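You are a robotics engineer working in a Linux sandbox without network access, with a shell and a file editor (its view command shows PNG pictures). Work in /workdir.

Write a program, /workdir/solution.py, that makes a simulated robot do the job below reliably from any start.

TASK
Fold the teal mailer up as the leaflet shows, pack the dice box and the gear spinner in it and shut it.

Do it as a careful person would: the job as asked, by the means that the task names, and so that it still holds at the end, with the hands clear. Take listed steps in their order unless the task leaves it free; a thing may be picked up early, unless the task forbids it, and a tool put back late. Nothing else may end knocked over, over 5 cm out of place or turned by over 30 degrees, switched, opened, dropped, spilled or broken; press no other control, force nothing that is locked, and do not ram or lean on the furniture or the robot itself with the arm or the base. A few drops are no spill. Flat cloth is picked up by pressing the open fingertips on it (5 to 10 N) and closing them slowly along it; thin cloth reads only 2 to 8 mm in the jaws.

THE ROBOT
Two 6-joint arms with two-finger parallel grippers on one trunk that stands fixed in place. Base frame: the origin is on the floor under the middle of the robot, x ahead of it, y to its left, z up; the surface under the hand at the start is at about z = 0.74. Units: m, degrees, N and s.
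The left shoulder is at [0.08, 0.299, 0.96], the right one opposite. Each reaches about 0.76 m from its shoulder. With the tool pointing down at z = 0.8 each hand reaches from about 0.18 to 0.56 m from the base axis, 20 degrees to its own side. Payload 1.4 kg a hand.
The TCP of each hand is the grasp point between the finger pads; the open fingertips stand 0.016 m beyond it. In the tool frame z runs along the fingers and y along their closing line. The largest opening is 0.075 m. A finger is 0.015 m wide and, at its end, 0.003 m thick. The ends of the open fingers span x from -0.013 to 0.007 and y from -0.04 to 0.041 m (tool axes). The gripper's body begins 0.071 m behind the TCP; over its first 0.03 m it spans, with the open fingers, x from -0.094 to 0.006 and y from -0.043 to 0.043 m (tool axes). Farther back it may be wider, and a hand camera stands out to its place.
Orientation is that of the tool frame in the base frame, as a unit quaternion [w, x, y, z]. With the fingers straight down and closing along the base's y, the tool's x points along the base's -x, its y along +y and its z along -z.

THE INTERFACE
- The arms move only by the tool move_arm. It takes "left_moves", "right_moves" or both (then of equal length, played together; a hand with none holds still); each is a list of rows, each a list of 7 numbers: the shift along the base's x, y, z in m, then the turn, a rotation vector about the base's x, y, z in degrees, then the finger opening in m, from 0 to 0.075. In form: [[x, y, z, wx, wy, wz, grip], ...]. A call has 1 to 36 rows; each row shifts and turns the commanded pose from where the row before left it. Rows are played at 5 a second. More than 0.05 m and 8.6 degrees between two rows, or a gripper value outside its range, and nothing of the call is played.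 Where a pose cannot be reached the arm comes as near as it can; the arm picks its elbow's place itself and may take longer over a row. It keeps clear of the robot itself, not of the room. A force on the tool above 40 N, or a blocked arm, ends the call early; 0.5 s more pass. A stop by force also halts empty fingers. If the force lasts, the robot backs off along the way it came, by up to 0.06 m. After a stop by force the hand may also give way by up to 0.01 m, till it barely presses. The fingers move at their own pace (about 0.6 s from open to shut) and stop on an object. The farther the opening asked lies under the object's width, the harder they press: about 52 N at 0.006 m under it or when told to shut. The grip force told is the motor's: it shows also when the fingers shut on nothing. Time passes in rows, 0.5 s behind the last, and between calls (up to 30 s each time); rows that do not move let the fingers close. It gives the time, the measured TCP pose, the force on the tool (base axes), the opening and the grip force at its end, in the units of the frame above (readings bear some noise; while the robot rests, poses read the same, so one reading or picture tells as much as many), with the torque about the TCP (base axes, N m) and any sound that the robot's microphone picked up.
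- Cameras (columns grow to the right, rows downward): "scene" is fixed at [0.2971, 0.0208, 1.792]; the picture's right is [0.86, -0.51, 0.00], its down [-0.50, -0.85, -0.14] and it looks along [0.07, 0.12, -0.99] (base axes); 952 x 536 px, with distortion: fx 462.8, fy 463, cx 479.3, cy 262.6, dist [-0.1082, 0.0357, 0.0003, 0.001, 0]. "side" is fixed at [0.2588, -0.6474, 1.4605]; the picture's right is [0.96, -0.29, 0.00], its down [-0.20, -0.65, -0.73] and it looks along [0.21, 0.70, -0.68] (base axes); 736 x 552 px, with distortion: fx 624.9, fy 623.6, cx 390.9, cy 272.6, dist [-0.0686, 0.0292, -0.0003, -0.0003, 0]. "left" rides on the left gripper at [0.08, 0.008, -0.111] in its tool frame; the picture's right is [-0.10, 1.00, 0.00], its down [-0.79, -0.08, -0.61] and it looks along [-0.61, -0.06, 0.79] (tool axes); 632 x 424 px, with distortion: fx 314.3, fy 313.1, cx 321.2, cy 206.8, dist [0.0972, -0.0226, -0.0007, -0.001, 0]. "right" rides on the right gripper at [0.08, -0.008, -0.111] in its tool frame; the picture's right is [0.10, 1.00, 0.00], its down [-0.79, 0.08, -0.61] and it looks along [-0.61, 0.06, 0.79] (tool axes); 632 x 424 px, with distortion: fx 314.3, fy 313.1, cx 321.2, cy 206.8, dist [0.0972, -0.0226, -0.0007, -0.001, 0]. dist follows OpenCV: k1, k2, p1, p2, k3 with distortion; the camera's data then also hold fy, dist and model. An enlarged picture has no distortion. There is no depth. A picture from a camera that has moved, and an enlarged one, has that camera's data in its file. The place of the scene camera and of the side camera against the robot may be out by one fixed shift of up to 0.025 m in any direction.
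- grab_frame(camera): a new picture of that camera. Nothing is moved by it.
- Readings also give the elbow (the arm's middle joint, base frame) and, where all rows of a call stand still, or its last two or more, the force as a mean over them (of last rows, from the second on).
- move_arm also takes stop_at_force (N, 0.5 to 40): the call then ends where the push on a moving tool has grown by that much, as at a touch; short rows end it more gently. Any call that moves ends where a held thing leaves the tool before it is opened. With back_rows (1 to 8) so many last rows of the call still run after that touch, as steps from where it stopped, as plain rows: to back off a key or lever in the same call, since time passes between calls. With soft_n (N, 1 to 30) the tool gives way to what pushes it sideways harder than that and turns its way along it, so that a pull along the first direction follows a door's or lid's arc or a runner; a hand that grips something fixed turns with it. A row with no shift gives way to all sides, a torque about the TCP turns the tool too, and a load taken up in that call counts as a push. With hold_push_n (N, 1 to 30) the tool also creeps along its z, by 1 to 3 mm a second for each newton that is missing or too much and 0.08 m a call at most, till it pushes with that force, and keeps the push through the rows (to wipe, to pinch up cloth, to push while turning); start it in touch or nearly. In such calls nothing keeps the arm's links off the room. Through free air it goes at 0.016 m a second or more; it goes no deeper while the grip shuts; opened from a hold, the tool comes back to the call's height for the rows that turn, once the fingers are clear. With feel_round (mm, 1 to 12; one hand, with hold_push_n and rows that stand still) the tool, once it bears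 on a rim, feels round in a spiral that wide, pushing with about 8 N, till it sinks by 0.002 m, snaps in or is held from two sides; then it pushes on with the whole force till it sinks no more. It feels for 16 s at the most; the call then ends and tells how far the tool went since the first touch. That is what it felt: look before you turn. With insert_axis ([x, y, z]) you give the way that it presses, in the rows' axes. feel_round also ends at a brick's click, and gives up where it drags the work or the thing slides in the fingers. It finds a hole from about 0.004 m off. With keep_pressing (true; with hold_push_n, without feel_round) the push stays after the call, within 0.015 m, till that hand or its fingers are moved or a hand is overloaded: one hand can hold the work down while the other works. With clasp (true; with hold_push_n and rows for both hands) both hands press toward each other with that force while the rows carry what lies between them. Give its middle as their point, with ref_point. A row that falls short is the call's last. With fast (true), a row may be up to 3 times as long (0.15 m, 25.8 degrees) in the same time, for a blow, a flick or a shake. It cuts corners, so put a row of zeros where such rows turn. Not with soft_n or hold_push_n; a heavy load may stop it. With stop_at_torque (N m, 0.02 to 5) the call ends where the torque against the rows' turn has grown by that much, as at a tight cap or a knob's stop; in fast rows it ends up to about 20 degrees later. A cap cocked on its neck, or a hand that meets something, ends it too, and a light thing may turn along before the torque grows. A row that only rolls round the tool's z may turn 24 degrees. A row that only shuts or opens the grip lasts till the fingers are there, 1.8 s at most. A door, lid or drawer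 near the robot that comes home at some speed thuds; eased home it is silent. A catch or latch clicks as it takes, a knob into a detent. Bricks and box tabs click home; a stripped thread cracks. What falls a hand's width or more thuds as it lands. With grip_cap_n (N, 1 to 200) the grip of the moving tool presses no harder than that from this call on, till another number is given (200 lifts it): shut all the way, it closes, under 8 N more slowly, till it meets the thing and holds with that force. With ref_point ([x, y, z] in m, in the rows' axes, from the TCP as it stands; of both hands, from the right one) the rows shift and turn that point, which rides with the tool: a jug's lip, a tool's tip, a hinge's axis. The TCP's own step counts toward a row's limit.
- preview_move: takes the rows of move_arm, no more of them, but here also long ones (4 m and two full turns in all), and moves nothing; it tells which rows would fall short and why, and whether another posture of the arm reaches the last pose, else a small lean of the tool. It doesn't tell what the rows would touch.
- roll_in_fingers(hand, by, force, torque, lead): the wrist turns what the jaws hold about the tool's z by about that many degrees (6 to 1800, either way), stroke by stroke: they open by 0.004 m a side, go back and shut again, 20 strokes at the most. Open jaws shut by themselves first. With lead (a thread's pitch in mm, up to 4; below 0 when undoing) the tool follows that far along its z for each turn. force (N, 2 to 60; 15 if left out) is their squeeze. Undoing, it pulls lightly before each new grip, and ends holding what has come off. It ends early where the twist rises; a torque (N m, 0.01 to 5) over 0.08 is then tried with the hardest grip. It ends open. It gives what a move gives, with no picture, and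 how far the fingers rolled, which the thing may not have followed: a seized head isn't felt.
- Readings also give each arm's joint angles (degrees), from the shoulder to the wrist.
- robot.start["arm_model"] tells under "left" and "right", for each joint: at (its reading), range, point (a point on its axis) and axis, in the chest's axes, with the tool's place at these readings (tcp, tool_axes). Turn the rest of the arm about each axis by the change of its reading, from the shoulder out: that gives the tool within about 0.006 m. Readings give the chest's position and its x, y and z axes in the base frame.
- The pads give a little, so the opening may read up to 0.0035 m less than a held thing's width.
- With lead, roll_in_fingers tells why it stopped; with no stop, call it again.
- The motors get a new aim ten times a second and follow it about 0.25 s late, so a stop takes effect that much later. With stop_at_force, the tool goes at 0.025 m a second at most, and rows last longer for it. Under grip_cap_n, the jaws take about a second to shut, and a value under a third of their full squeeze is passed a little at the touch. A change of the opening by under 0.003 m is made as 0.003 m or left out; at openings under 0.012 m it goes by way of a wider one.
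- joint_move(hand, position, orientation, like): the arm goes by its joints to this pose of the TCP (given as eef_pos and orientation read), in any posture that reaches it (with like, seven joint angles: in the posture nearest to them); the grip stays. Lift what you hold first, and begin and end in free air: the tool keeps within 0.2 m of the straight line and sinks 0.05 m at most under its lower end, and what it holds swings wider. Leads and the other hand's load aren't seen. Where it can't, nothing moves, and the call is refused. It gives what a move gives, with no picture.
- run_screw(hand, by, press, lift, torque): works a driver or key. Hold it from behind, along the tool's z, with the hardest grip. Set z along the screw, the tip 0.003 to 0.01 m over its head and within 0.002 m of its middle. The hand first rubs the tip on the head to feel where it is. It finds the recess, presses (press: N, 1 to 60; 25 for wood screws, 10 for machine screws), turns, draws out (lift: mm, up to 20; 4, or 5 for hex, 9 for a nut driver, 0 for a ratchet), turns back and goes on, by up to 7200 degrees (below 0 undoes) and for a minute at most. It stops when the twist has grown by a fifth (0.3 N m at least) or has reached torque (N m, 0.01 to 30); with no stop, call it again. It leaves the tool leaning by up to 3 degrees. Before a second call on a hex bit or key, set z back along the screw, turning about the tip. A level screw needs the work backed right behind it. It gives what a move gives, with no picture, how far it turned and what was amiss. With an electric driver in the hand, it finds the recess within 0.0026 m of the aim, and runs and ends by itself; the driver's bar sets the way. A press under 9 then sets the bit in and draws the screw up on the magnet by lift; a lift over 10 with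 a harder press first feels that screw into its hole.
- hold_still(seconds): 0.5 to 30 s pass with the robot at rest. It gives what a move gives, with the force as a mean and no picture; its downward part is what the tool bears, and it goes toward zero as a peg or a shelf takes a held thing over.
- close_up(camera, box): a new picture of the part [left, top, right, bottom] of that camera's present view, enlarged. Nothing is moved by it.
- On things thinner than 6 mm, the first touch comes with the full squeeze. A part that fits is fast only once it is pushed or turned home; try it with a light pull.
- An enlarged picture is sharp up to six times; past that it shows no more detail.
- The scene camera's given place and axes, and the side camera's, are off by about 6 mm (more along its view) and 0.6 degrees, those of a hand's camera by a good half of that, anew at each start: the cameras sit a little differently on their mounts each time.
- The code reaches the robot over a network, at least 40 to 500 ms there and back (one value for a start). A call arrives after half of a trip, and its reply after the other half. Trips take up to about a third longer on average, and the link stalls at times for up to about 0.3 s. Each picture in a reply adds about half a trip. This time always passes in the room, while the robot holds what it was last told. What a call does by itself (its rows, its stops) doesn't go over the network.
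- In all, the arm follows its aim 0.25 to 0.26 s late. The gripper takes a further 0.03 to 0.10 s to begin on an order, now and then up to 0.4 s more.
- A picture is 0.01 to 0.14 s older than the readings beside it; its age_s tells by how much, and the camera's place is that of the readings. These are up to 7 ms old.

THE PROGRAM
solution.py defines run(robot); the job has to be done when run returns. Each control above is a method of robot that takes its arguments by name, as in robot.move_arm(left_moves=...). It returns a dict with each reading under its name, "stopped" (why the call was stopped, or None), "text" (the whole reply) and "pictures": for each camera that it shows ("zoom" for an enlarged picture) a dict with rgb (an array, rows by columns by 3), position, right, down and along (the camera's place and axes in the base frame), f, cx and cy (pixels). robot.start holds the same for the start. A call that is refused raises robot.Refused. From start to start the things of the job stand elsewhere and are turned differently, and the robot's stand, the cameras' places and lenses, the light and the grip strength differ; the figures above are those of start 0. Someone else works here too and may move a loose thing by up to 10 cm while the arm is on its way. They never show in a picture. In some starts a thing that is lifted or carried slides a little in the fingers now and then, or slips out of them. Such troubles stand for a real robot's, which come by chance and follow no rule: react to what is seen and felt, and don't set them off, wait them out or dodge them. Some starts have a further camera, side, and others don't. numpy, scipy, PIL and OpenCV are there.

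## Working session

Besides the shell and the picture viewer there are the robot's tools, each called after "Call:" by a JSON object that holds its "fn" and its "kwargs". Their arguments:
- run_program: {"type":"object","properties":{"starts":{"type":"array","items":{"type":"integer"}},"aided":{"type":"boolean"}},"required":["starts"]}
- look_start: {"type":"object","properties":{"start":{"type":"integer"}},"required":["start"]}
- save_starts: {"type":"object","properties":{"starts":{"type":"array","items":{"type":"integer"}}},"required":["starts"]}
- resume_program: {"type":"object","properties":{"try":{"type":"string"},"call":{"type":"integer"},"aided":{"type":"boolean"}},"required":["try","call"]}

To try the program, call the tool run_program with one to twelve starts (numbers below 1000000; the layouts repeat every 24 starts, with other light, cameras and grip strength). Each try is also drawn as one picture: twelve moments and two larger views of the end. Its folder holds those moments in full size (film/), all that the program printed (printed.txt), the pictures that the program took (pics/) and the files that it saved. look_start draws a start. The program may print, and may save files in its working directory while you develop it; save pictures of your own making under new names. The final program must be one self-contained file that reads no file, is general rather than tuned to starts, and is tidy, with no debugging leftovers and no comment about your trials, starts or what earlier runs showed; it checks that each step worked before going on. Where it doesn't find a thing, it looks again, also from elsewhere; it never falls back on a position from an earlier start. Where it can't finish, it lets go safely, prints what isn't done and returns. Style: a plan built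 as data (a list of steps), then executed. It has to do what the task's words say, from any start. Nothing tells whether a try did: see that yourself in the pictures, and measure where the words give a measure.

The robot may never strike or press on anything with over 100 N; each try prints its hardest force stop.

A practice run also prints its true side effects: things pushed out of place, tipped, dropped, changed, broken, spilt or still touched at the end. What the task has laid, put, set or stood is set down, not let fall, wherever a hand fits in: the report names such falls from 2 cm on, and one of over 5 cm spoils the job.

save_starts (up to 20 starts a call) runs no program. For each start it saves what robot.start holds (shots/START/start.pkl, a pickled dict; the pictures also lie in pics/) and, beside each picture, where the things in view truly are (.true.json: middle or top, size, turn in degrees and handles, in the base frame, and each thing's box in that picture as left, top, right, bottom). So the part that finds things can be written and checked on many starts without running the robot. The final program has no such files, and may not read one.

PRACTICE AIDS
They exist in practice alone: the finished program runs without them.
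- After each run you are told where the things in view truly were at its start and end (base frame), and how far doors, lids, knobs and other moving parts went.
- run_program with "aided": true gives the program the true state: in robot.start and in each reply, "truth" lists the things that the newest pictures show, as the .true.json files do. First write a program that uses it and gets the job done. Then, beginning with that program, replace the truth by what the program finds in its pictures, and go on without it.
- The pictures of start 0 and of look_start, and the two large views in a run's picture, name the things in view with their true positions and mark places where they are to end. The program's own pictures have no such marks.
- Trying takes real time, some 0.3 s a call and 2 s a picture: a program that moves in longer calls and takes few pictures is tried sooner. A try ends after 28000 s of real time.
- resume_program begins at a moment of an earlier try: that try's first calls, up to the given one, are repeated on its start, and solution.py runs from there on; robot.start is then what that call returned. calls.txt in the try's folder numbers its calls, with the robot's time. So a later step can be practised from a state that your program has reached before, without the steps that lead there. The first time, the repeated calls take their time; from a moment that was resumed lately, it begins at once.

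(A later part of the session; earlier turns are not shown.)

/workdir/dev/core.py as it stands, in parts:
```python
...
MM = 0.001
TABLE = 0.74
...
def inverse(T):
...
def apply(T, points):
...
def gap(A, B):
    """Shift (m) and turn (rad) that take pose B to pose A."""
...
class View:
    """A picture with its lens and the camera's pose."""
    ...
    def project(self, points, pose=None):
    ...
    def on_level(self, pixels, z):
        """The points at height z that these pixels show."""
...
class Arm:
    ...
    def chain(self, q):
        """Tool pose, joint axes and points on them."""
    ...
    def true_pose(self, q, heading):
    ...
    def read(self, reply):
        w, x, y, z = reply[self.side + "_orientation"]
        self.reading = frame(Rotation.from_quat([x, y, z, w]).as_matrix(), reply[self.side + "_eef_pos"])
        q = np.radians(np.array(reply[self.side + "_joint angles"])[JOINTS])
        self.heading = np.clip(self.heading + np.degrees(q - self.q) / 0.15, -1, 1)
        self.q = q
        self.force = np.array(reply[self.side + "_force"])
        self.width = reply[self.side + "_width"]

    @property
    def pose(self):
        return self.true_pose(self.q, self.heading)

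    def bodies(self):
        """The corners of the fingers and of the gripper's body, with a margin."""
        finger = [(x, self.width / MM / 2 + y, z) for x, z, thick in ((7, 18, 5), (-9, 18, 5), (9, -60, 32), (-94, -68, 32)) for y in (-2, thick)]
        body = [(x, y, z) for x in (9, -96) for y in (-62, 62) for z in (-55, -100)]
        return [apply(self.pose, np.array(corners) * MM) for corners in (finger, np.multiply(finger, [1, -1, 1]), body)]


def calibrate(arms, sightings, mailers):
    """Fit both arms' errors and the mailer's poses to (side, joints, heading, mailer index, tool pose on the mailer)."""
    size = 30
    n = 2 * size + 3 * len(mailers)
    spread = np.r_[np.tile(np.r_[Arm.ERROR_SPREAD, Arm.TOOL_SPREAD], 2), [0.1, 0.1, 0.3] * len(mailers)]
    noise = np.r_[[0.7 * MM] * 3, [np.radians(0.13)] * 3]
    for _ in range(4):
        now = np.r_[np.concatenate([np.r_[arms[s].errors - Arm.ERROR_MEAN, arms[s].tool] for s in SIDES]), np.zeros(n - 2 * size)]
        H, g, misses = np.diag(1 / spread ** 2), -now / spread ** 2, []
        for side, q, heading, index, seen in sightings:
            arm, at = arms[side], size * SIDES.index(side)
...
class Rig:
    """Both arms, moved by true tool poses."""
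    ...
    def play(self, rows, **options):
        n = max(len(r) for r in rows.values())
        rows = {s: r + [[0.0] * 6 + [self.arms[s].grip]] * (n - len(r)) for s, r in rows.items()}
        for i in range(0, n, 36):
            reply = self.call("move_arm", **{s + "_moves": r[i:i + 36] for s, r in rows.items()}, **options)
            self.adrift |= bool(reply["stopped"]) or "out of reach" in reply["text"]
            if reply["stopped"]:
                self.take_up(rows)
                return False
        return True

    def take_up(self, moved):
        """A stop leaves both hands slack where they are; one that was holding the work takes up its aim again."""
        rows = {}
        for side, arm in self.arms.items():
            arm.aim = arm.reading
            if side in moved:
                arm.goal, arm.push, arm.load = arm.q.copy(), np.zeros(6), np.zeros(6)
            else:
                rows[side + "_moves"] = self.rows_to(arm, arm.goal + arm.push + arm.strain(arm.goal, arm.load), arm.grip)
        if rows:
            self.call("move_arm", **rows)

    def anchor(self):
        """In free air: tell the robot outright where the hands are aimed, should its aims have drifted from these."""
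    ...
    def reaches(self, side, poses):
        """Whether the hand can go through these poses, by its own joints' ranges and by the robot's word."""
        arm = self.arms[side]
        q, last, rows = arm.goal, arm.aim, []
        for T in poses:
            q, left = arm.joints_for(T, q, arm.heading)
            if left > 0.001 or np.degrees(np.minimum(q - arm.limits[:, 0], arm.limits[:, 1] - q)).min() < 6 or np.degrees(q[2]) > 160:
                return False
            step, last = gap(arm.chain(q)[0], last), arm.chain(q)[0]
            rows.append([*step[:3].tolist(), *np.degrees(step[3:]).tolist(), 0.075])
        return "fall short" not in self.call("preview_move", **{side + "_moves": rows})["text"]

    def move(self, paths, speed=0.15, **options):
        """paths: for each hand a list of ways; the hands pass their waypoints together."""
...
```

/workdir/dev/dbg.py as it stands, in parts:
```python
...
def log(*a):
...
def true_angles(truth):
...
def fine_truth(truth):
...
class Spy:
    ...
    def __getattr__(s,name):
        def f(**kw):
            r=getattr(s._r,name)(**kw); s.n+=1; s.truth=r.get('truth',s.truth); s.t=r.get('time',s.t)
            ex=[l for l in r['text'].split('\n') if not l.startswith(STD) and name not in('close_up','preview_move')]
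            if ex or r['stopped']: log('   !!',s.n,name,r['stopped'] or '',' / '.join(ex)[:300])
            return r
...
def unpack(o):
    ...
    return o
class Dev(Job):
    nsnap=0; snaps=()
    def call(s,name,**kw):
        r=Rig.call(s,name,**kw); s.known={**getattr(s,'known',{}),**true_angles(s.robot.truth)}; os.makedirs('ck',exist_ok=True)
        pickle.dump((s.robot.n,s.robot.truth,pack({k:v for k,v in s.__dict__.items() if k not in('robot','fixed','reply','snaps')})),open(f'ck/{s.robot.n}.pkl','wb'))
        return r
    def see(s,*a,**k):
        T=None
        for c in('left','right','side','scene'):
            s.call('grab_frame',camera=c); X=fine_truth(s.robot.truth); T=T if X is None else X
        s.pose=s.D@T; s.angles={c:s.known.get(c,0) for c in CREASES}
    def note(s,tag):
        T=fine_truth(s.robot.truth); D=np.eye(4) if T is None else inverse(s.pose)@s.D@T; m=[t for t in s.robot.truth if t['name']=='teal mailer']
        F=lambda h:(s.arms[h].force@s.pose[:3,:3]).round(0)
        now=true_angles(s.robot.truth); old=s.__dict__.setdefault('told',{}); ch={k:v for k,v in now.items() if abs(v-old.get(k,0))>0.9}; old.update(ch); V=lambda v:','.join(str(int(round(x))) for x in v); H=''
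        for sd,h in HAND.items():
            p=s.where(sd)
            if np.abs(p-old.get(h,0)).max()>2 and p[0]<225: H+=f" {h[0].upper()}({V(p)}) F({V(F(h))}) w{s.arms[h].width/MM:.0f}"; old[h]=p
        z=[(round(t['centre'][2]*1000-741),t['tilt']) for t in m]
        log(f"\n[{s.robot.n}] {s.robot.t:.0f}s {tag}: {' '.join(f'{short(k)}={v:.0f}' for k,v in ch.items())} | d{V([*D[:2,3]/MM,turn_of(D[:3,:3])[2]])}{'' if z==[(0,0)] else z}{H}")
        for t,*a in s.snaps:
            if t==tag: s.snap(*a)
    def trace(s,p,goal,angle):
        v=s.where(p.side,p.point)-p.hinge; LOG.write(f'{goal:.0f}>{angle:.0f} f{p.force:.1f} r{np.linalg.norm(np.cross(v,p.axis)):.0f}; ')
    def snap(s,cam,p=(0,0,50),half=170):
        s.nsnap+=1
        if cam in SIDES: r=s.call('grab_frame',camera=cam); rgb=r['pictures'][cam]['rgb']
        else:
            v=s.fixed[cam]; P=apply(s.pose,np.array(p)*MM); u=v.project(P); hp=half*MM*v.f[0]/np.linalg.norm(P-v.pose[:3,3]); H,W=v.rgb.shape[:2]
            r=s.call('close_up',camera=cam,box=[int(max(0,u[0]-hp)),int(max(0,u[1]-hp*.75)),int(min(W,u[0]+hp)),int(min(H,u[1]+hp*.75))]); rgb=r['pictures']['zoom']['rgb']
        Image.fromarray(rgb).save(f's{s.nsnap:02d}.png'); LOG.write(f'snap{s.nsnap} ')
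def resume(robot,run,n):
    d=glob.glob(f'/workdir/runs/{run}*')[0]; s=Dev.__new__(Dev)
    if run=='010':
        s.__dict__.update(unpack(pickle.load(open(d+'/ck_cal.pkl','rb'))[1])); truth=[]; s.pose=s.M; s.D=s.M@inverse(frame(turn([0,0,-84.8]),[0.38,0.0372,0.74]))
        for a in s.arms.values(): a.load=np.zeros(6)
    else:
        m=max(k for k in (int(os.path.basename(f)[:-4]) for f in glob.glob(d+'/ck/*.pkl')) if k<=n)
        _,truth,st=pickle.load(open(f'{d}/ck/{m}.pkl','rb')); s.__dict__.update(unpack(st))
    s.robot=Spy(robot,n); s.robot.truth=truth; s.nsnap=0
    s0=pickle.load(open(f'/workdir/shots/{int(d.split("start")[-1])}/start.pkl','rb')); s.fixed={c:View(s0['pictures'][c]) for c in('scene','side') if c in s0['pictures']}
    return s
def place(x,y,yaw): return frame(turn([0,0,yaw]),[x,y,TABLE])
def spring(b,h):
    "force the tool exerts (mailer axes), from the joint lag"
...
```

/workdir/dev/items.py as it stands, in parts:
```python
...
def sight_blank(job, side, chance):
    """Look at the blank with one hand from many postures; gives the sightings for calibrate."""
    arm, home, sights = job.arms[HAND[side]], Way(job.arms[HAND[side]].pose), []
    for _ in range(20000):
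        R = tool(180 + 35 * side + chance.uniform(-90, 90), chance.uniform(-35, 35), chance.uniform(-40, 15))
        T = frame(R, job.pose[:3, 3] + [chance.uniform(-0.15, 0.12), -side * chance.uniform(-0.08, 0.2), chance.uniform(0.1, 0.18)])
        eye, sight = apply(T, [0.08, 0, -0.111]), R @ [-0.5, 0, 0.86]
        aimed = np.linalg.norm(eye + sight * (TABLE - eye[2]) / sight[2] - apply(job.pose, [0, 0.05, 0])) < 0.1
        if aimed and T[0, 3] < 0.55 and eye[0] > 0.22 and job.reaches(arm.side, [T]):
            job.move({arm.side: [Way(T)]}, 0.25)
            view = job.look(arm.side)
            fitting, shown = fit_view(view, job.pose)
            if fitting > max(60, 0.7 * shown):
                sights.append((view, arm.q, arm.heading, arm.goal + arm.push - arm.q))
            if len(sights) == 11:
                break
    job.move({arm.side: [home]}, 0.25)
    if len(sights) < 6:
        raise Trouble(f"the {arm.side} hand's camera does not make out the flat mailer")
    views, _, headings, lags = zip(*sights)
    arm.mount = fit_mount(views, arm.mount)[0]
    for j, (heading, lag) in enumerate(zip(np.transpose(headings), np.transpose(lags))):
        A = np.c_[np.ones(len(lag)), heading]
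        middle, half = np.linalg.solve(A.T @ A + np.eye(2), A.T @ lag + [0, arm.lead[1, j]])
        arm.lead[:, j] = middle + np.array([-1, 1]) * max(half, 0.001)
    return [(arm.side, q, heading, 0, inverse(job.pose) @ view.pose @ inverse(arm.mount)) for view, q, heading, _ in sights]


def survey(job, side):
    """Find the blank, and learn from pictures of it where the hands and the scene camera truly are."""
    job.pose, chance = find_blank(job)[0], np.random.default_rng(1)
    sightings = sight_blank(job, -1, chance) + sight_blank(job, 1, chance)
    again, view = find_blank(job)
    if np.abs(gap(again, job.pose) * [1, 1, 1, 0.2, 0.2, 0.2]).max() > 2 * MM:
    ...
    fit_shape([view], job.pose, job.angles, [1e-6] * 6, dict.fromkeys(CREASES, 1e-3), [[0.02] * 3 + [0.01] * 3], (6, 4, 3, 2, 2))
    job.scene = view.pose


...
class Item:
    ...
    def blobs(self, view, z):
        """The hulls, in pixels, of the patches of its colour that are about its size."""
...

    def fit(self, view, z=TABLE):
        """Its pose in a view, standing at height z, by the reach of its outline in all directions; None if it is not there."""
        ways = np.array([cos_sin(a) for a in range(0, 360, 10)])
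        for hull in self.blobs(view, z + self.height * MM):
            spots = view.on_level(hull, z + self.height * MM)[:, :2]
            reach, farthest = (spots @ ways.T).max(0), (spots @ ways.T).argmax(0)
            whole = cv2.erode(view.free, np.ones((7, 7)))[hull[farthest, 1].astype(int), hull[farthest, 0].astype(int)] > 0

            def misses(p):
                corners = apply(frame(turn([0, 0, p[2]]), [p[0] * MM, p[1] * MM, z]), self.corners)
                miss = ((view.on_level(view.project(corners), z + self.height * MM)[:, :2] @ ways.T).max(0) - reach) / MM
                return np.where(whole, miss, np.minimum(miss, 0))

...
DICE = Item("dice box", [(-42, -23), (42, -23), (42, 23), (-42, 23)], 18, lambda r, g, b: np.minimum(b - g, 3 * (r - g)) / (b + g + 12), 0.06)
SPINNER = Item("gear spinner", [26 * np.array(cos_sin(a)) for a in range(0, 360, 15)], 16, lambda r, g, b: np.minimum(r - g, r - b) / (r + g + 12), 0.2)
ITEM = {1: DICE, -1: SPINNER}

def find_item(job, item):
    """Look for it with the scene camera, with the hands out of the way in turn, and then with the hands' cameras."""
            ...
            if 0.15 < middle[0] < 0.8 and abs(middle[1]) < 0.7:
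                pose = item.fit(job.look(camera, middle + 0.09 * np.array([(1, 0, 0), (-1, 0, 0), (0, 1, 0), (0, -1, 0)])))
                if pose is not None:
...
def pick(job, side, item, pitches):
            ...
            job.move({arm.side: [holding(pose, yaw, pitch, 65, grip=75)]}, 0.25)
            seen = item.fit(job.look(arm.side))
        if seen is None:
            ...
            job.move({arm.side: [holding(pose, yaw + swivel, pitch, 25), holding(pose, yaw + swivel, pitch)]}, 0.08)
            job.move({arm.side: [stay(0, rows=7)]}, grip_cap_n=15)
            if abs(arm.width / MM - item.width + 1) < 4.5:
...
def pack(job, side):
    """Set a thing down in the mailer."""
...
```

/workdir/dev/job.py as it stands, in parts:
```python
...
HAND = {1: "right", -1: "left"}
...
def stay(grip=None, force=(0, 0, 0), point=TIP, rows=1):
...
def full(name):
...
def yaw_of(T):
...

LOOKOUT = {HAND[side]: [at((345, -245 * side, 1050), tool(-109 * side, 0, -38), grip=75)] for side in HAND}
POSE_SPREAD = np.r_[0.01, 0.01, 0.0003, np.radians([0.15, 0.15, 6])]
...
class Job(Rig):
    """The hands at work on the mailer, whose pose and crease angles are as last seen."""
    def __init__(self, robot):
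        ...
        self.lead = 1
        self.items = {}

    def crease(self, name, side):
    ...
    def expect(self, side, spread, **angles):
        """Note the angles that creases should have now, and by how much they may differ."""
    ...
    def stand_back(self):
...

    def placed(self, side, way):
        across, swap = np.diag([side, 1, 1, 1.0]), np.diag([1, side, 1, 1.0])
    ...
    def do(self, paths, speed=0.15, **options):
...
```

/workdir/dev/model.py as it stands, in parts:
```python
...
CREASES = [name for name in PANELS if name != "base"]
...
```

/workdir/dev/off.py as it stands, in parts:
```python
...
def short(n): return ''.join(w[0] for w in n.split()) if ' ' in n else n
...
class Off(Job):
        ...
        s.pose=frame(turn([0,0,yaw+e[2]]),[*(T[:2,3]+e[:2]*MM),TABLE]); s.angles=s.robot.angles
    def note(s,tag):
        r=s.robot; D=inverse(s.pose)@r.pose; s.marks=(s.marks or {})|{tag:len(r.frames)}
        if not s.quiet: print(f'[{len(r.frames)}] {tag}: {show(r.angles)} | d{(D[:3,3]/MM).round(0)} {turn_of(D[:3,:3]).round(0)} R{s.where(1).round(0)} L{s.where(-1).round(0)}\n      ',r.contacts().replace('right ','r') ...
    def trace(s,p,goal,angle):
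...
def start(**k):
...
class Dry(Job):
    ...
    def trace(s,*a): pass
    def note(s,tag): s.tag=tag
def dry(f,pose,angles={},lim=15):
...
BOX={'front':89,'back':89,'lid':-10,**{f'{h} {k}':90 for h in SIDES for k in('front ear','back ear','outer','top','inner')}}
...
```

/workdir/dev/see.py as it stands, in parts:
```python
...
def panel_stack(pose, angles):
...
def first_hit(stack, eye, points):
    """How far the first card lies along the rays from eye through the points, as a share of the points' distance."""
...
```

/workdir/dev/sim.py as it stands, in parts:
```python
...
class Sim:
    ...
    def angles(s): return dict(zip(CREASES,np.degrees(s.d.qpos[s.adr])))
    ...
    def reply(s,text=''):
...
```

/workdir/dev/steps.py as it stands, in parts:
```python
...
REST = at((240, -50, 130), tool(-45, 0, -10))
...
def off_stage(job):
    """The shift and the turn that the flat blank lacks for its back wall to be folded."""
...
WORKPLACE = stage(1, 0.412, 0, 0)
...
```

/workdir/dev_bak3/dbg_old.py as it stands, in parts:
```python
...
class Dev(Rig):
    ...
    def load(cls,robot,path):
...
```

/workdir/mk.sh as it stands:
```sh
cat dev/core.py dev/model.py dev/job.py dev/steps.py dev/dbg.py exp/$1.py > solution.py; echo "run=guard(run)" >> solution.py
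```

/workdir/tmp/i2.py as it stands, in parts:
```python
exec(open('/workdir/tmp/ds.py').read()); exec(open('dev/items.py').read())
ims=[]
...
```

View /workdir/tmp/a.png

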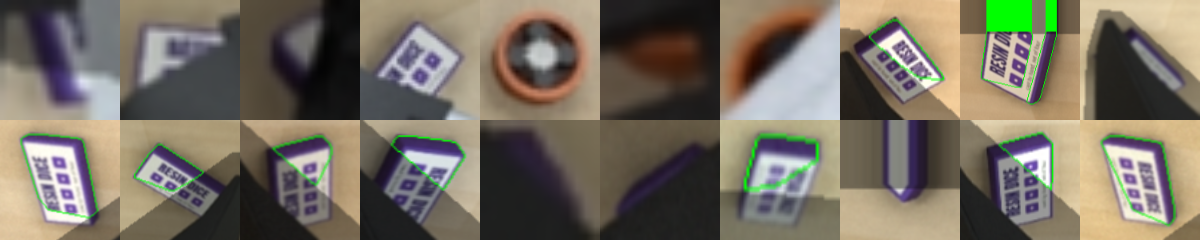

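```bash
cd /workdir && python3 - <<'E'
s=open('dev/core.py').read()
a=s.index('        finger = [(x, self.width'); b=s.index('\n\ndef calibrate')
s=s[:a]+'''        cuts = [[(x, self.width / MM / 2 + y, z) for x in (7, heel) for y in (-2, thick)] for z, heel, thick in ((18, -9, 5), (-13, -36, 11), (-66, -94, 34))]
        parts = [np.multiply(a + b, [1, sign, 1]) for a, b in zip(cuts, cuts[1:]) for sign in (1, -1)]
        parts.append([(x, y, z) for x in (9, -96) for y in (-62, 62) for z in (-58, -100)])
        return [apply(self.pose, np.array(corners) * MM) for corners in parts]
'''+s[b:]
open('dev/core.py','w').write(s)
s=open('dev/items.py').read()
s=s.replace("/ (r + g + 12), 0.2)","/ (r + g + 12), 0.16)")
s=s.replace("def fit(self, view, z=TABLE):","def fit(self, view, stack, z=TABLE):").replace('''hull[farthest, 0].astype(int)] > 0
''','''hull[farthest, 0].astype(int)] > 0
            whole &= first_hit(stack, view.pose[:3, 3], np.c_[spots[farthest] + 4 * MM * ways, np.full(len(ways), z + (self.height + 10) * MM)] - 0) > 1
'''.replace(" - 0)",")").replace("np.c_[spots[farthest] + 4 * MM * ways, np.full(len(ways), z + (self.height + 10) * MM)]","view.on_level(view.project(np.c_[spots[farthest] + 4 * MM * ways, np.full(len(ways), top)]), top + 0.012)"))
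s=s.replace('''        for hull in self.blobs(view, z + self.height * MM):
            spots = view.on_level(hull, z + self.height * MM)[:, :2]''','''        top = z + self.height * MM
        for hull in self.blobs(view, top):
            spots = view.on_level(hull, top)[:, :2]''').replace("view.project(corners), z + self.height * MM)","view.project(corners), top)")
s=s.replace("pose = item.fit(job.look(camera, middle + 0.09 * np.array([(1, 0, 0), (-1, 0, 0), (0, 1, 0), (0, -1, 0)])))","pose = sight_item(job, item, camera, middle)")
s=s.replace("seen = item.fit(job.look(arm.side))","seen = sight_item(job, item, arm.side, pose[:3, 3])")
s=s.replace('''def find_item(''','''def sight_item(job, item, camera, near, z=TABLE):
    view = job.look(camera, near + 0.09 * np.array([(1, 0, 0), (-1, 0, 0), (0, 1, 0), (0, -1, 0)]))
    return item.fit(view, panel_stack(job.pose, job.angles), z)


def find_item(''')
s=s.replace("    job.scene = view.pose\n","    job.scene, job.surveyed = view.pose, True\n")
s+='''

def is_parked(job, side):
    x, y, _ = find_item(job, ITEM[side])[:3, 3]
    return x > 0.2 and abs(y) > 0.43


def is_packed(job, side):
    x, y, _ = apply(inverse(job.pose), find_item(job, ITEM[side])[:3, 3]) / MM
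    job.note(f"item at {x:.0f} {y:.0f}")
    return abs(x) < 55 and abs(y) < 30
'''
open('dev/items.py','w').write(s)
s=open('dev/job.py').read().replace("        self.items = {}\n","        self.surveyed = False\n")
open('dev/job.py','w').write(s)
E
cat > dev/plan.py <<'E'


# ---------------------------------------------------------------- the plan

def angles_within(**ranges):
    return lambda job, side: all(low <= job.angle(name, side) <= high for name, (low, high) in ranges.items())


def is_arranged(job, side):
    shift, angle = off_stage(job)
    return np.linalg.norm(shift) < 0.012 and abs(angle) < 4


def is_at_workplace(job, side):
    miss = gap(WORKPLACE, job.pose)
    return -0.014 < miss[0] < 0.006 and abs(miss[1]) < 0.02 and abs(np.degrees(miss[5])) < 4


Step = namedtuple("Step", "what act side done expected tries", defaults=({}, 3))
RIGHT, LEFT, LEADING = 1, -1, 0
WALLED = {"outer": (90, 6), "top": (92, 3), "inner": (87, 6), "front_ear": (90, 1), "back_ear": (90, 1), "front": (88, 6), "back": (88, 6)}

PLAN = [
    Step("find the flat mailer", survey, RIGHT, lambda job, side: job.surveyed),
    Step("set the gear spinner aside", park, LEFT, is_parked),
    Step("set the dice box aside", park, RIGHT, is_parked),
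    Step("turn the flat mailer toward the hands", arrange, LEADING, is_arranged, tries=16),
    Step("tip a wing up", tip_wing, LEADING, angles_within(wing=(7, 90)), {"wing": (10, 7)}, 5),
    Step("fold the back wall up", raise_back, LEADING, angles_within(back=(60, 95)), {"back": (72, 12), "lid": (0, 10), "wing": (5, 10), "tuck": (0, 4)}),
    Step("tip the front wall up", tip_front, RIGHT, angles_within(front=(7, 95)), {"front": (10, 6)}, 5),
    Step("fold the front wall up", raise_front, RIGHT, angles_within(front=(70, 95)), {"front": (80, 10), "back": (72, 8)}),
    Step("draw the mailer nearer", carry, LEFT, is_at_workplace),
    *(Step(f"fold the {HAND[side]} ears in", fold_ears, side, angles_within(front_ear=(80, 120), back_ear=(80, 120)),
           {"front_ear": (92, 12), "back_ear": (92, 12), "front": (80, 8), "back": (72, 8)}) for side in (LEFT, RIGHT)),
    *(step for side, fold in ((RIGHT, first_side), (LEFT, second_side)) for step in (
        Step("draw the mailer nearer", carry, -side, is_at_workplace),
        Step(f"tip the {HAND[side]} wall up", tip_side, side, angles_within(inner=(7, 95)), {"inner": (10, 6), "top": (0, 2), "outer": (0, 2)}, 5),
        Step(f"fold the {HAND[side]} wall up and roll it in", fold, side, angles_within(outer=(83, 100)), WALLED))),
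    Step("draw the mailer nearer", carry, LEFT, is_at_workplace),
    Step("pack the gear spinner", pack, LEFT, is_packed),
    Step("pack the dice box", pack, RIGHT, is_packed),
    *(Step(f"fold the {HAND[side]} wing", fold_wing, side, angles_within(wing=(84, 125)), {"wing": (98, 12), "lid": (-5, 8)}) for side in (RIGHT, LEFT)),
    Step("fold the tuck flap", fold_tuck, LEFT, angles_within(tuck=(50, 100)), {"tuck": (62, 10), "lid": (-15, 10)}),
    Step("shut the lid", shut, LEFT, angles_within(lid=(86, 100)), {"lid": (91, 6), "tuck": (88, 1), "left_wing": (100, 1), "right_wing": (100, 1)}),
]


def carry_out(job, step):
    """Try a step until it is seen to be done."""
    side = step.side or job.lead
    for _ in range(step.tries):
        if step.done(job, side):
            return True
        job.note(f"== {step.what}")
        step.act(job, side)
        for name, (angle, spread) in step.expected.items():
            job.expect(side, spread, **{name: angle})
        job.see()
    return step.done(job, side)
E
sed -i '1s/^/from collections import namedtuple\n\n/' dev/core.py
python3 - <<'E'
s=open('/workdir/dev/dbg.py').read()
a=s.index('class Dev(Job)'); b=s.index('    def note(s,tag)')
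s=s[:a]+'''class Dev(Job):
    nsnap=0; snaps=(); D=None; override=False; verbose=True; k=0
    def call(s,name,**kw):
        r=Rig.call(s,name,**kw); s.known={**getattr(s,'known',{}),**true_angles(s.robot.truth)}; s.save(); return r
    def save(s):
        os.makedirs('ck',exist_ok=True)
        pickle.dump((s.robot.n,s.robot.truth,pack({k:v for k,v in s.__dict__.items() if k not in('robot','fixed','reply','snaps','lenses','shots')})),open(f'ck/{s.robot.n}.pkl','wb'))
    def look(s,*a,**k):
        v=Job.look(s,*a,**k); X=fine_truth(s.robot.truth)
        s.shots=getattr(s,'shots',[])[-2:]+[dict(png=cv2.imencode('.png',v.rgb)[1],f=v.f,c=v.c,dist=v.dist,pose=v.pose,bodies=[b for a in s.arms.values() for b in a.bodies()],T=X)]; return v
    def see(s):
        before=(s.pose,dict(s.angles),dict(s.spreads)); t=time.time()
        try: Job.see(s)
        finally:
            Ts=[x['T'] for x in s.shots if x['T'] is not None]
            if Ts and s.D is None: s.D=s.pose@inverse(Ts[0]); log('D',(gap(s.pose,Ts[0])*1000).round(1))
            T=s.D@Ts[0] if Ts else s.pose; A={c:s.known.get(c,s.angles[c]) for c in CREASES}
            pickle.dump((s.shots,before,T,A),open(f'see{s.robot.n:04d}.pkl','wb'))
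        e=gap(s.pose,T); old=s.__dict__.setdefault('seen',{}); big=np.abs(e*[1e3,1e3,0,0,0,100]).max()>2
        txt=' '.join(f"{short(c)}={A[c]:.0f}"+(f"({s.angles[c]-A[c]:+.0f})" if abs(s.angles[c]-A[c])>2.5 else '') for c in CREASES if abs(A[c]-old.get(c,0))>2.5 or abs(s.angles[c]-A[c])>2.5); old.update(A)
        log(f"[{s.robot.n}] {s.robot.t:.0f}s SEE {T[0,3]*1000:.0f},{T[1,3]*1000:.0f},{yaw_of(T):.0f}"+(f" ERR({e[0]*1000:.1f},{e[1]*1000:.1f},{np.degrees(e[5]):.1f})" if big else ''),txt)
        if s.override: s.pose,s.angles=T,A
        s.save()
'''+s[b:]
s=s.replace("    def note(s,tag):\n","    def note(s,tag):\n        if s.D is None or tag[:2]=='==': return log(f'[{s.robot.n}]',tag)\n")
s=s.replace("v=s.fixed[cam]; P=","v=s.lenses[cam]; P=")
a=s.index('def resume'); b=s.index('def place')
s=s[:a]+'''def resume(robot,run,n):
    d=glob.glob(f'/workdir/runs/{run}*')[0]; s0=pickle.load(open(f'/workdir/shots/{int(d.split("start")[-1])}/start.pkl','rb'))
    s=Dev(type('R',(),{'start':s0}))
    m=max(k for k in (int(os.path.basename(f)[:-4]) for f in glob.glob(d+'/ck/*.pkl')) if k<=n)
    _,truth,st=pickle.load(open(f'{d}/ck/{m}.pkl','rb')); s.__dict__.update(unpack(st))
    s.robot=Spy(robot,n); s.robot.truth=truth; s.nsnap=0; s.lenses.update({c:View(p) for c,p in s0['pictures'].items()if c=='scene'})
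    return s
def go(j,a=None,b=None):
    idx=lambda w:[i for i,x in enumerate(PLAN) if w in x.what][0]
    for j.k in range(j.k if a is None else idx(a),len(PLAN) if b is None else idx(b)+1):
        if not carry_out(j,PLAN[j.k]): return log('FAILED',PLAN[j.k].what)
    log('DONE')
'''+s[b:]
open('/workdir/dev/dbg.py','w').write(s)
E
echo 'cat dev/core.py dev/model.py dev/see.py dev/job.py dev/steps.py dev/items.py dev/plan.py dev/dbg.py exp/$1.py > solution.py; echo "run=guard(run)" >> solution.py' > mk.sh
cat > rl.sh <<'E'
# rl.sh [RUN] : steps, sees, warnings;  rv.sh RUN FROM TO : all notes between calls
d=$(python3 mont.py "$@"); echo $d; grep -E 'SEE|!!|==|CRASH|FAILED|DONE|calib|^D |moved|item at' $d/log.txt | sed 's/stops so far.*//; s/(the readings.*//' | cut -c1-200
E
cat > rv.sh <<'E'
awk -v a=$2 -v b=$3 '/^\[[0-9]+\]/{n=substr($1,2)+0} n>=a&&n<=b&&NF' runs/$1*/log.txt | cut -c1-230
E
cat > exp/g1.py <<'E'
def run(robot):
    j=Dev(Spy(robot)); j.override=True; go(j)
E
cat > tmp/d1.py <<'E'
exec(open('/workdir/dev/off.py').read())
j=Dry((.41,0,-90)); j.move(LOOKOUT); print({h:np.degrees(a.q).round(0) for h,a in j.arms.items()},np.degrees(j.arms['left'].limits).round(0).tolist())
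Dry.anchor=lambda s:None
def go(f,side,pose,angles={}):
    print(f.__name__,end=' '); dry(lambda j:(j.stand_back(),j.m.clear(),f(j,side),j.stand_back()),pose,angles)
go(tip_wing,1,(.385,-.045,-121));go(raise_back,1,(.385,-.045,-121));go(raise_back,-1,(.385,.045,-59))
A={'back':72}; go(tip_front,1,(.44,0,-90),A); go(raise_front,1,(.44,0,-90),A); A['front']=80; go(carry,-1,(.44,0,-90),A)
P=(.412,0,-90); go(fold_ears,1,P,A); go(tip_side,1,P,A); go(first_side,1,P,A); go(second_side,-1,P,BOX); go(fold_wing,1,P,BOX); go(fold_tuck,-1,P,BOX); go(shut,-1,P,{**BOX,'tuck':62})
E
sed -i 's/^    def note(s,tag): s.tag=tag/    def note(s,tag): s.tag=tag/' dev/off.py; python3 tmp/d1.py 2>&1 | cut -c1-230
```

```text
{'left': array([ -4.,  -4.,  92.,  81.,  53., -72.]), 'right': array([ -4.,  -4.,  92.,  81.,  53., -71.])} [[-148.0, 173.0], [-88.0, 118.0], [2.0, 175.0], [-88.0, 88.0], [2.0, 178.0], [-118.0, 118.0]]
tip_wing (0.385, -0.045, -121) r4:7>0 l4:7>0 
raise_back (0.385, -0.045, -121) l4:7>done r4:7>done 
raise_back (0.385, 0.045, -59) r4:7>done l4:7>done 
tip_front (0.44, 0, -90) r4:7>0 l4:7>0 
raise_front (0.44, 0, -90) r4:7>done apart:11>under/L.plate~R.m1 l4:7>done 
carry (0.44, 0, -90) l4:7>carried r4:7>carried 
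fold_ears (0.412, 0, -90) l4:7>ears r4:7>ears 
tip_side (0.412, 0, -90) r4:7>0 l4:7>0 
first_side (0.412, 0, -90) r4:7>pressed l4:7>pressed 
second_side (0.412, 0, -90) l4:7>side body:12>0 r4:7>side 
fold_wing (0.412, 0, -90) l4:7>wing body:12>0 apart:21>gripped/L.wrist4~R.cam r4:7>wing 
fold_tuck (0.412, 0, -90) r4:7>tuck body:12>0 apart:8>twisted/L.m2~R.wrist4 l4:7>tuck 
shut (0.412, 0, -90) r4:7>closed l4:7>closed 
```

```bash
cd /workdir && sed -i 's/at((345, -245 \* side, 1050), tool(-109 \* side, 0, -38)/at((350, -245 * side, 1035), tool(-109 * side, 0, -40)/' dev/job.py && sh mk.sh g1 && python3 -c "import ast;ast.parse(open('solution.py').read())"
```

```text
(no output)
```

Call:
{"fn": "run_program", "kwargs": {"starts": [0], "aided": true}}

```text
start 0: the program ran to its end; ended at 145 s after 124 calls; force stops 0; side effects: none; picture: runs/050_start0/film.png
truly, at the start (base frame, m): teal mailer middle [0.44, 0.169, 0.741], turned -165.0 degrees; dice box middle [0.361, -0.267, 0.749], turned 139.0 degrees; teal mailer inside top [0.441, 0.165, 0.743], turned -165.0 degrees; gear spinner middle [0.288, 0.341, 0.748], turned 146.0 degrees; teal mailer front wall middle [0.419, 0.248, 0.741], turned to 0.0 degrees (shut 90.0, open 0.0); teal mailer right front ear middle [0.32, 0.221, 0.741], turned to -0.0 degrees (shut 90.0, open 0.0); teal mailer left front ear middle [0.518, 0.273, 0.741], turned to -0.0 degrees (shut 90.0, open 0.0); teal mailer right outer wall middle [0.33, 0.14, 0.741], turned to -0.0 degrees (shut 90.0, open 0.0); teal mailer right wall top middle [0.297, 0.132, 0.741], turned to -0.0 degrees (shut 90.0, open 0.0); teal mailer right lid wing middle [0.39, -0.012, 0.741], turned to 0.0 degrees (shut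 90.0, open 0.0); teal mailer left outer wall middle [0.55, 0.198, 0.741], turned to -0.0 degrees (shut 90.0, open 0.0); teal mailer right inner wall middle [0.265, 0.123, 0.741], turned to -0.0 degrees (shut 90.0, open 0.0); teal mailer right back ear middle [0.361, 0.065, 0.741], turned to 0.0 degrees (shut 90.0, open 0.0); teal mailer back wall middle [0.461, 0.09, 0.741], turned to -0.0 degrees (shut 90.0, open 0.0); teal mailer left wall top middle [0.583, 0.207, 0.741], turned to -0.0 degrees (shut 90.0, open 0.0); teal mailer left inner wall middle [0.615, 0.215, 0.741], turned to -0.0 degrees (shut 90.0, open 0.0)
truly, at the end (base frame, m): teal mailer middle [0.44, 0.169, 0.741], turned -165.0 degrees; dice box middle [0.361, -0.267, 0.749], turned 139.0 degrees; teal mailer inside top [0.441, 0.165, 0.743], turned -165.0 degrees; gear spinner middle [0.288, 0.341, 0.748], turned 146.0 degrees; teal mailer right front ear middle [0.32, 0.221, 0.741], turned to -0.0 degrees (shut 90.0, open 0.0); teal mailer front wall middle [0.419, 0.248, 0.741], turned to 0.0 degrees (shut 90.0, open 0.0); teal mailer right wall top middle [0.297, 0.132, 0.741], turned to -0.0 degrees (shut 90.0, open 0.0); teal mailer right outer wall middle [0.33, 0.14, 0.741], turned to -0.0 degrees (shut 90.0, open 0.0); teal mailer right inner wall middle [0.265, 0.123, 0.741], turned to -0.0 degrees (shut 90.0, open 0.0); teal mailer left front ear middle [0.518, 0.273, 0.741], turned to -0.0 degrees (shut 90.0, open 0.0); teal mailer right back ear middle [0.361, 0.065, 0.741], turned to 0.0 degrees (shut 90.0, open 0.0); teal mailer back wall middle [0.461, 0.09, 0.741], turned to -0.0 degrees (shut 90.0, open 0.0); teal mailer left outer wall middle [0.55, 0.198, 0.741], turned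 to -0.0 degrees (shut 90.0, open 0.0); teal mailer left wall top middle [0.583, 0.207, 0.741], turned to -0.0 degrees (shut 90.0, open 0.0); teal mailer right lid wing middle [0.39, -0.012, 0.741], turned to 0.0 degrees (shut 90.0, open 0.0); teal mailer left back ear middle [0.56, 0.117, 0.741], turned to 0.0 degrees (shut 90.0, open 0.0)
truly, parts that move: teal mailer front wall turns from 90 (shut) to 0 (open) degrees: 0 at the start, 0 to 0 on the way, 0 at the end; teal mailer right front ear turns from 90 (shut) to 0 (open) degrees: -0 at the start, -0 to -0 on the way, -0 at the end; teal mailer left front ear turns from 90 (shut) to 0 (open) degrees: -0 at the start, -0 to -0 on the way, -0 at the end; teal mailer right outer wall turns from 90 (shut) to 0 (open) degrees: -0 at the start, -0 to -0 on the way, -0 at the end; teal mailer right wall top turns from 90 (shut) to 0 (open) degrees: -0 at the start, -0 to -0 on the way, -0 at the end; teal mailer right lid wing turns from 90 (shut) to 0 (open) degrees: 0 at the start, 0 to 0 on the way, 0 at the end; teal mailer left outer wall turns from 90 (shut) to 0 (open) degrees: -0 at the start, -0 to -0 on the way, -0 at the end; teal mailer right inner wall turns from 90 (shut) to 0 (open) degrees: -0 at the start, -0 to -0 on the way, -0 at the end
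```

```bash
cd /workdir && sh rl.sh
```

```text
runs/050_start0
[0] == find the flat mailer
[74] calibrated [0.5 0.5 0.6 1.3 1.6 1.5]
D [-6.2 -3.1  0.   0.   0.  -1.7]
[78] 73s SEE 434,166,-165 
[80] == set the gear spinner aside
[86] 78s gear spinner moved 4.8 0.0 grasp -140 -20:  | d0,0,0 R(184,375,292) F(1,0,1) w75 L(-121,-197,67) F(0,1,1) w75
   !! 87 move_arm  left hand out of reach, approached as far as the arm can: row 4 (row 4: the arm would meet the robot's body; short by 0.008 m and 0.0 degrees)
[93] 89s gear spinner moved 1.8 0.0 grasp -139 -20:  | d0,0,0 L(-124,-197,88) F(1,-1,0) w74
[100] 101s gear spinner moved 1.6 0.0 grasp -139 -20:  | d0,0,0
[107] 112s gear spinner moved 1.2 0.0 grasp -139 -20:  | d0,0,0
[114] 124s gear spinner moved 1.1 0.0 grasp -139 -20:  | d0,0,0
[121] 135s gear spinner moved 0.6 0.0 grasp -139 -20:  | d0,0,0 L(-126,-196,90) F(0,0,-1) w74
CRASH Trouble('the gear spinner cannot be taken hold of') [('run', 1691), ('go', 1676), ('carry_out', 1574), ('park', 1479), ('pick', 1467)]
```

```bash
cd /workdir && cat > tmp/ck.py <<'E'
import sys
exec(open('/workdir/tmp/ds.py').read())
d=glob.glob(f'/workdir/runs/{sys.argv[1]}*')[0]
for n in range(int(sys.argv[2]),int(sys.argv[3])+1):
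    _,truth,st=pickle.load(open(f'{d}/ck/{n}.pkl','rb')); st=unpack(st); a=st['arms'][sys.argv[4]]
    print(n,[l.split()[3] for l in open(d+'/calls.txt') if l.startswith(f'{n} ')],(a.pose[:3,3]*1000).round(1),(gap(a.pose,a.true_pose(a.goal,a.heading))*[1e3,1e3,1e3,57,57,57]).round(1),round(a.width*1000,1),a.force.round(0))
E
python3 tmp/ck.py 050 91 98 left
```

```text
91 ['preview_move'] [258.  321.7 843.3] [-3.3 -4.8 21.4 -0.3  0.3 -0.1] 74.5 [ 1.  1. -2.]
92 ['move_arm'] [259.  321.4 842.7] [-3.  -4.7 20.5 -0.3  0.5 -0.1] 74.5 [-1.  1. -0.]
93 ['close_up'] [259.  321.4 842.7] [-3.  -4.7 20.5 -0.3  0.5 -0.1] 74.5 [-1.  1. -0.]
94 ['move_arm'] [274.8 335.8 780.4] [-5.2 -4.2 19.6 -0.   0.2 -0.2] 74.5 [-1.  0.  1.]
95 ['move_arm'] [273.6 335.4 778.9] [-6.5 -4.5 18.1 -0.1  0.4 -0.3] 0.0 [-0. -0.  0.]
96 ['move_arm'] [260.3 320.1 841.3] [-3.  -5.2 19.5 -0.2  0.2 -0.2] 74.5 [-0.  1. -1.]
97 ['preview_move'] [260.3 320.1 841.3] [-3.  -5.2 19.5 -0.2  0.2 -0.2] 74.5 [-0.  1. -1.]
98 ['preview_move'] [260.3 320.1 841.3] [-3.  -5.2 19.5 -0.2  0.2 -0.2] 74.5 [-0.  1. -1.]
```

```bash
cd /workdir && python3 tmp/ck.py 050 84 89 left; grep '!!' runs/050*/log.txt | cut -c1-400; sed -n 86,90p runs/050*/calls.txt
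```

```text
84 ['preview_move'] [ 347.3  256.1 1045.5] [ 0.6  0.6 -0.7  0.2  0.3  0.3] 75.1 [-1.  1. -2.]
85 ['move_arm'] [261.9 322.  821.9] [ 0.3 -0.2  0.4 -0.3 -0.1 -0.3] 75.1 [ 0. -1.  1.]
86 ['close_up'] [261.9 322.  821.9] [ 0.3 -0.2  0.4 -0.3 -0.1 -0.3] 75.1 [ 0. -1.  1.]
87 ['move_arm'] [272.5 337.5 781. ] [-5.8 -3.3 20.3 -0.1  0.3 -0.1] 75.1 [ 1. -1.  2.]
88 ['move_arm'] [270.5 337.  779.3] [-7.8 -3.9 18.5 -0.2  0.5 -0.2] 0.0 [ 0. -0.  0.]
89 ['move_arm'] [258.  321.7 843.3] [-3.3 -4.8 21.4 -0.3  0.3 -0.1] 74.5 [ 1.  1. -2.]
   !! 87 move_arm  left hand out of reach, approached as far as the arm can: row 4 (row 4: the arm would meet the robot's body; short by 0.008 m and 0.0 degrees)
86 78.4 s close_up
87 79.8 s move_arm
88 86.2 s move_arm
89 88.4 s move_arm
90 88.5 s preview_move
```

```bash
cd /workdir && python3 - <<'E'
s=open('dev/core.py').read()
s=s.replace('''            self.adrift |= bool(reply["stopped"]) or "out of reach" in reply["text"]
            if reply["stopped"]:
                self.take_up(rows)
                return False
''','''            self.adrift |= bool(reply["stopped"]) or "out of reach" in reply["text"]
            if reply["stopped"]:
                self.take_up(rows)
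                return False
            for side, arm in self.arms.items():
                if f"{side} hand out of reach" in reply["text"] and np.linalg.norm(gap(arm.chain(arm.goal)[0], arm.reading)[:3]) > 4 * MM:
                    arm.slacken()
                    return False
''')
s=s.replace('''            arm.aim = arm.reading
            if side in moved:
                arm.goal, arm.push, arm.load = arm.q.copy(), np.zeros(6), np.zeros(6)
            else:
''','''            if side in moved:
                arm.slacken()
            else:
                arm.aim = arm.reading
''')
s=s.replace('''    @property
    def pose(self):''','''    def slacken(self):
        """Note that the robot now aims the hand where it is."""
        self.aim, self.goal, self.push, self.load = self.reading, self.q.copy(), np.zeros(6), np.zeros(6)

    @property
    def pose(self):''')
s=s.replace("            if left > 0.001 or np.degrees(np.minimum(q - arm.limits[:, 0], arm.limits[:, 1] - q)).min() < 6 or np.degrees(q[2]) > 160:","            spare = np.degrees(np.minimum(q - arm.limits[:, 0], arm.limits[:, 1] - q))\n            if left > 0.001 or spare.min() < 6 or spare[2] < 15 or (arm.chain(q)[0] @ arm.mount)[0, 3] < 0.21:")
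open('dev/core.py','w').write(s)
s=open('dev/items.py').read()
s=s.replace("if aimed and T[0, 3] < 0.55 and eye[0] > 0.22 and job.reaches","if aimed and T[0, 3] < 0.55 and job.reaches")
s=s.replace("job.move({arm.side: [stay(0, rows=7)]}, grip_cap_n=15)","job.move({arm.side: [stay(0, rows=2)]}, grip_cap_n=15)")
open('dev/items.py','w').write(s)
s=open('dev/dbg.py').read()
s=s.replace("name not in('close_up','preview_move')]","name not in('close_up',) and not(name=='preview_move' and s.n<78)]")
open('dev/dbg.py','w').write(s)
E
cat > exp/g2.py <<'E'
def run(robot):
    j=resume(robot,'050',89); j.arms['left'].slacken(); j.adrift=True
    lag=lambda:log('== lag',[np.degrees(a.goal+a.push-a.q).round(2).tolist() for a in j.arms.values()])
    j.move(LOOKOUT,.3); lag(); j.anchor(); lag(); j.do({1:[REST],-1:[REST]}); j.move(LOOKOUT,.3); lag()
    j.k=1; go(j)
E
sh mk.sh g2
```

```text
(no output)
```

Call:
{"fn": "resume_program", "kwargs": {"try": "050_start0", "call": 89, "aided": true}}

```text
start 0: the program ran to its end; ended at 94 s after 3 calls; force stops 0; side effects: none; picture: runs/051_start0/film.png
truly, at the start (base frame, m): teal mailer middle [0.44, 0.169, 0.741], turned -165.0 degrees; dice box middle [0.361, -0.267, 0.749], turned 139.0 degrees; teal mailer inside top [0.441, 0.165, 0.743], turned -165.0 degrees; gear spinner middle [0.288, 0.341, 0.748], turned 146.0 degrees; teal mailer front wall middle [0.419, 0.248, 0.741], turned to 0.0 degrees (shut 90.0, open 0.0); teal mailer right front ear middle [0.32, 0.221, 0.741], turned to -0.0 degrees (shut 90.0, open 0.0); teal mailer left front ear middle [0.518, 0.273, 0.741], turned to -0.0 degrees (shut 90.0, open 0.0); teal mailer right outer wall middle [0.33, 0.14, 0.741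], turned to -0.0 degrees (shut 90.0, open 0.0); teal mailer right wall top middle [0.297, 0.132, 0.741], turned to -0.0 degrees (shut 90.0, open 0.0); teal mailer right lid wing middle [0.39, -0.012, 0.741], turned to 0.0 degrees (shut 90.0, open 0.0); teal mailer left outer wall middle [0.55, 0.198, 0.741], turned to -0.0 degrees (shut 90.0, open 0.0); teal mailer right inner wall middle [0.265, 0.123, 0.741], turned to -0.0 degrees (shut 90.0, open 0.0); teal mailer right back ear middle [0.361, 0.065, 0.741], turned to 0.0 degrees (shut 90.0, open 0.0); teal mailer back wall middle [0.461, 0.09, 0.741], turned to -0.0 degrees (shut 90.0, open 0.0); teal mailer left wall top middle [0.583, 0.207, 0.741], turned to -0.0 degrees (shut 90.0, open 0.0); teal mailer left inner wall middle [0.615, 0.215, 0.741], turned to -0.0 degrees (shut 90.0, open 0.0)
truly, at the end (base frame, m): teal mailer middle [0.44, 0.169, 0.741], turned -165.0 degrees; dice box middle [0.361, -0.267, 0.749], turned 139.0 degrees; teal mailer inside top [0.441, 0.165, 0.743], turned -165.0 degrees; gear spinner middle [0.288, 0.341, 0.748], turned 146.0 degrees; teal mailer right front ear middle [0.32, 0.221, 0.741], turned to -0.0 degrees (shut 90.0, open 0.0); teal mailer front wall middle [0.419, 0.248, 0.741], turned to 0.0 degrees (shut 90.0, open 0.0); teal mailer right outer wall middle [0.33, 0.14, 0.741], turned to -0.0 degrees (shut 90.0, open 0.0); teal mailer right wall top middle [0.297, 0.132, 0.741], turned to -0.0 degrees (shut 90.0, open 0.0); teal mailer right inner wall middle [0.265, 0.123, 0.741], turned to -0.0 degrees (shut 90.0, open 0.0); teal mailer left front ear middle [0.518, 0.273, 0.741], turned to -0.0 degrees (shut 90.0, open 0.0); teal mailer right back ear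 middle [0.361, 0.065, 0.741], turned to 0.0 degrees (shut 90.0, open 0.0); teal mailer back wall middle [0.461, 0.09, 0.741], turned to -0.0 degrees (shut 90.0, open 0.0); teal mailer left outer wall middle [0.55, 0.198, 0.741], turned to -0.0 degrees (shut 90.0, open 0.0); teal mailer left wall top middle [0.583, 0.207, 0.741], turned to -0.0 degrees (shut 90.0, open 0.0); teal mailer tuck flap middle [0.501, -0.062, 0.741], turned to -0.0 degrees (shut 90.0, open 0.0); teal mailer right lid wing middle [0.39, -0.012, 0.741], turned to 0.0 degrees (shut 90.0, open 0.0)
truly, parts that move: teal mailer front wall turns from 90 (shut) to 0 (open) degrees: 0 at the start, 0 to 0 on the way, 0 at the end; teal mailer right front ear turns from 90 (shut) to 0 (open) degrees: -0 at the start, -0 to -0 on the way, -0 at the end; teal mailer left front ear turns from 90 (shut) to 0 (open) degrees: -0 at the start, -0 to -0 on the way, -0 at the end; teal mailer right outer wall turns from 90 (shut) to 0 (open) degrees: -0 at the start, -0 to -0 on the way, -0 at the end; teal mailer right wall top turns from 90 (shut) to 0 (open) degrees: -0 at the start, -0 to -0 on the way, -0 at the end; teal mailer right lid wing turns from 90 (shut) to 0 (open) degrees: 0 at the start, 0 to 0 on the way, 0 at the end; teal mailer left outer wall turns from 90 (shut) to 0 (open) degrees: -0 at the start, -0 to -0 on the way, -0 at the end; teal mailer right inner wall turns from 90 (shut) to 0 (open) degrees: -0 at the start, -0 to -0 on the way, -0 at the end
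```

```bash
cd /workdir && sh rl.sh
```

```text
runs/051_start0
== lag [[0.87, -0.44, 0.36, -0.11, 0.75, 0.36], [-0.09, -0.34, -0.31, 0.0, -0.43, 0.08]]
== lag [[0.27, -0.44, 0.36, -0.11, 0.25, 0.36], [0.01, -0.34, -0.21, -0.1, -0.33, 0.08]]
CRASH Trouble('the left hand cannot reach [0.521 0.269 0.957]') [('run', 1702), ('do', 818), ('move', 453), ('rows', 370)]
```

```bash
cd /workdir && sed -i 's/j.do({1:\[REST\],-1:\[REST\]}); j.move(LOOKOUT,.3); lag()/pass/' exp/g2.py && sh mk.sh g2
```

```text
(no output)
```

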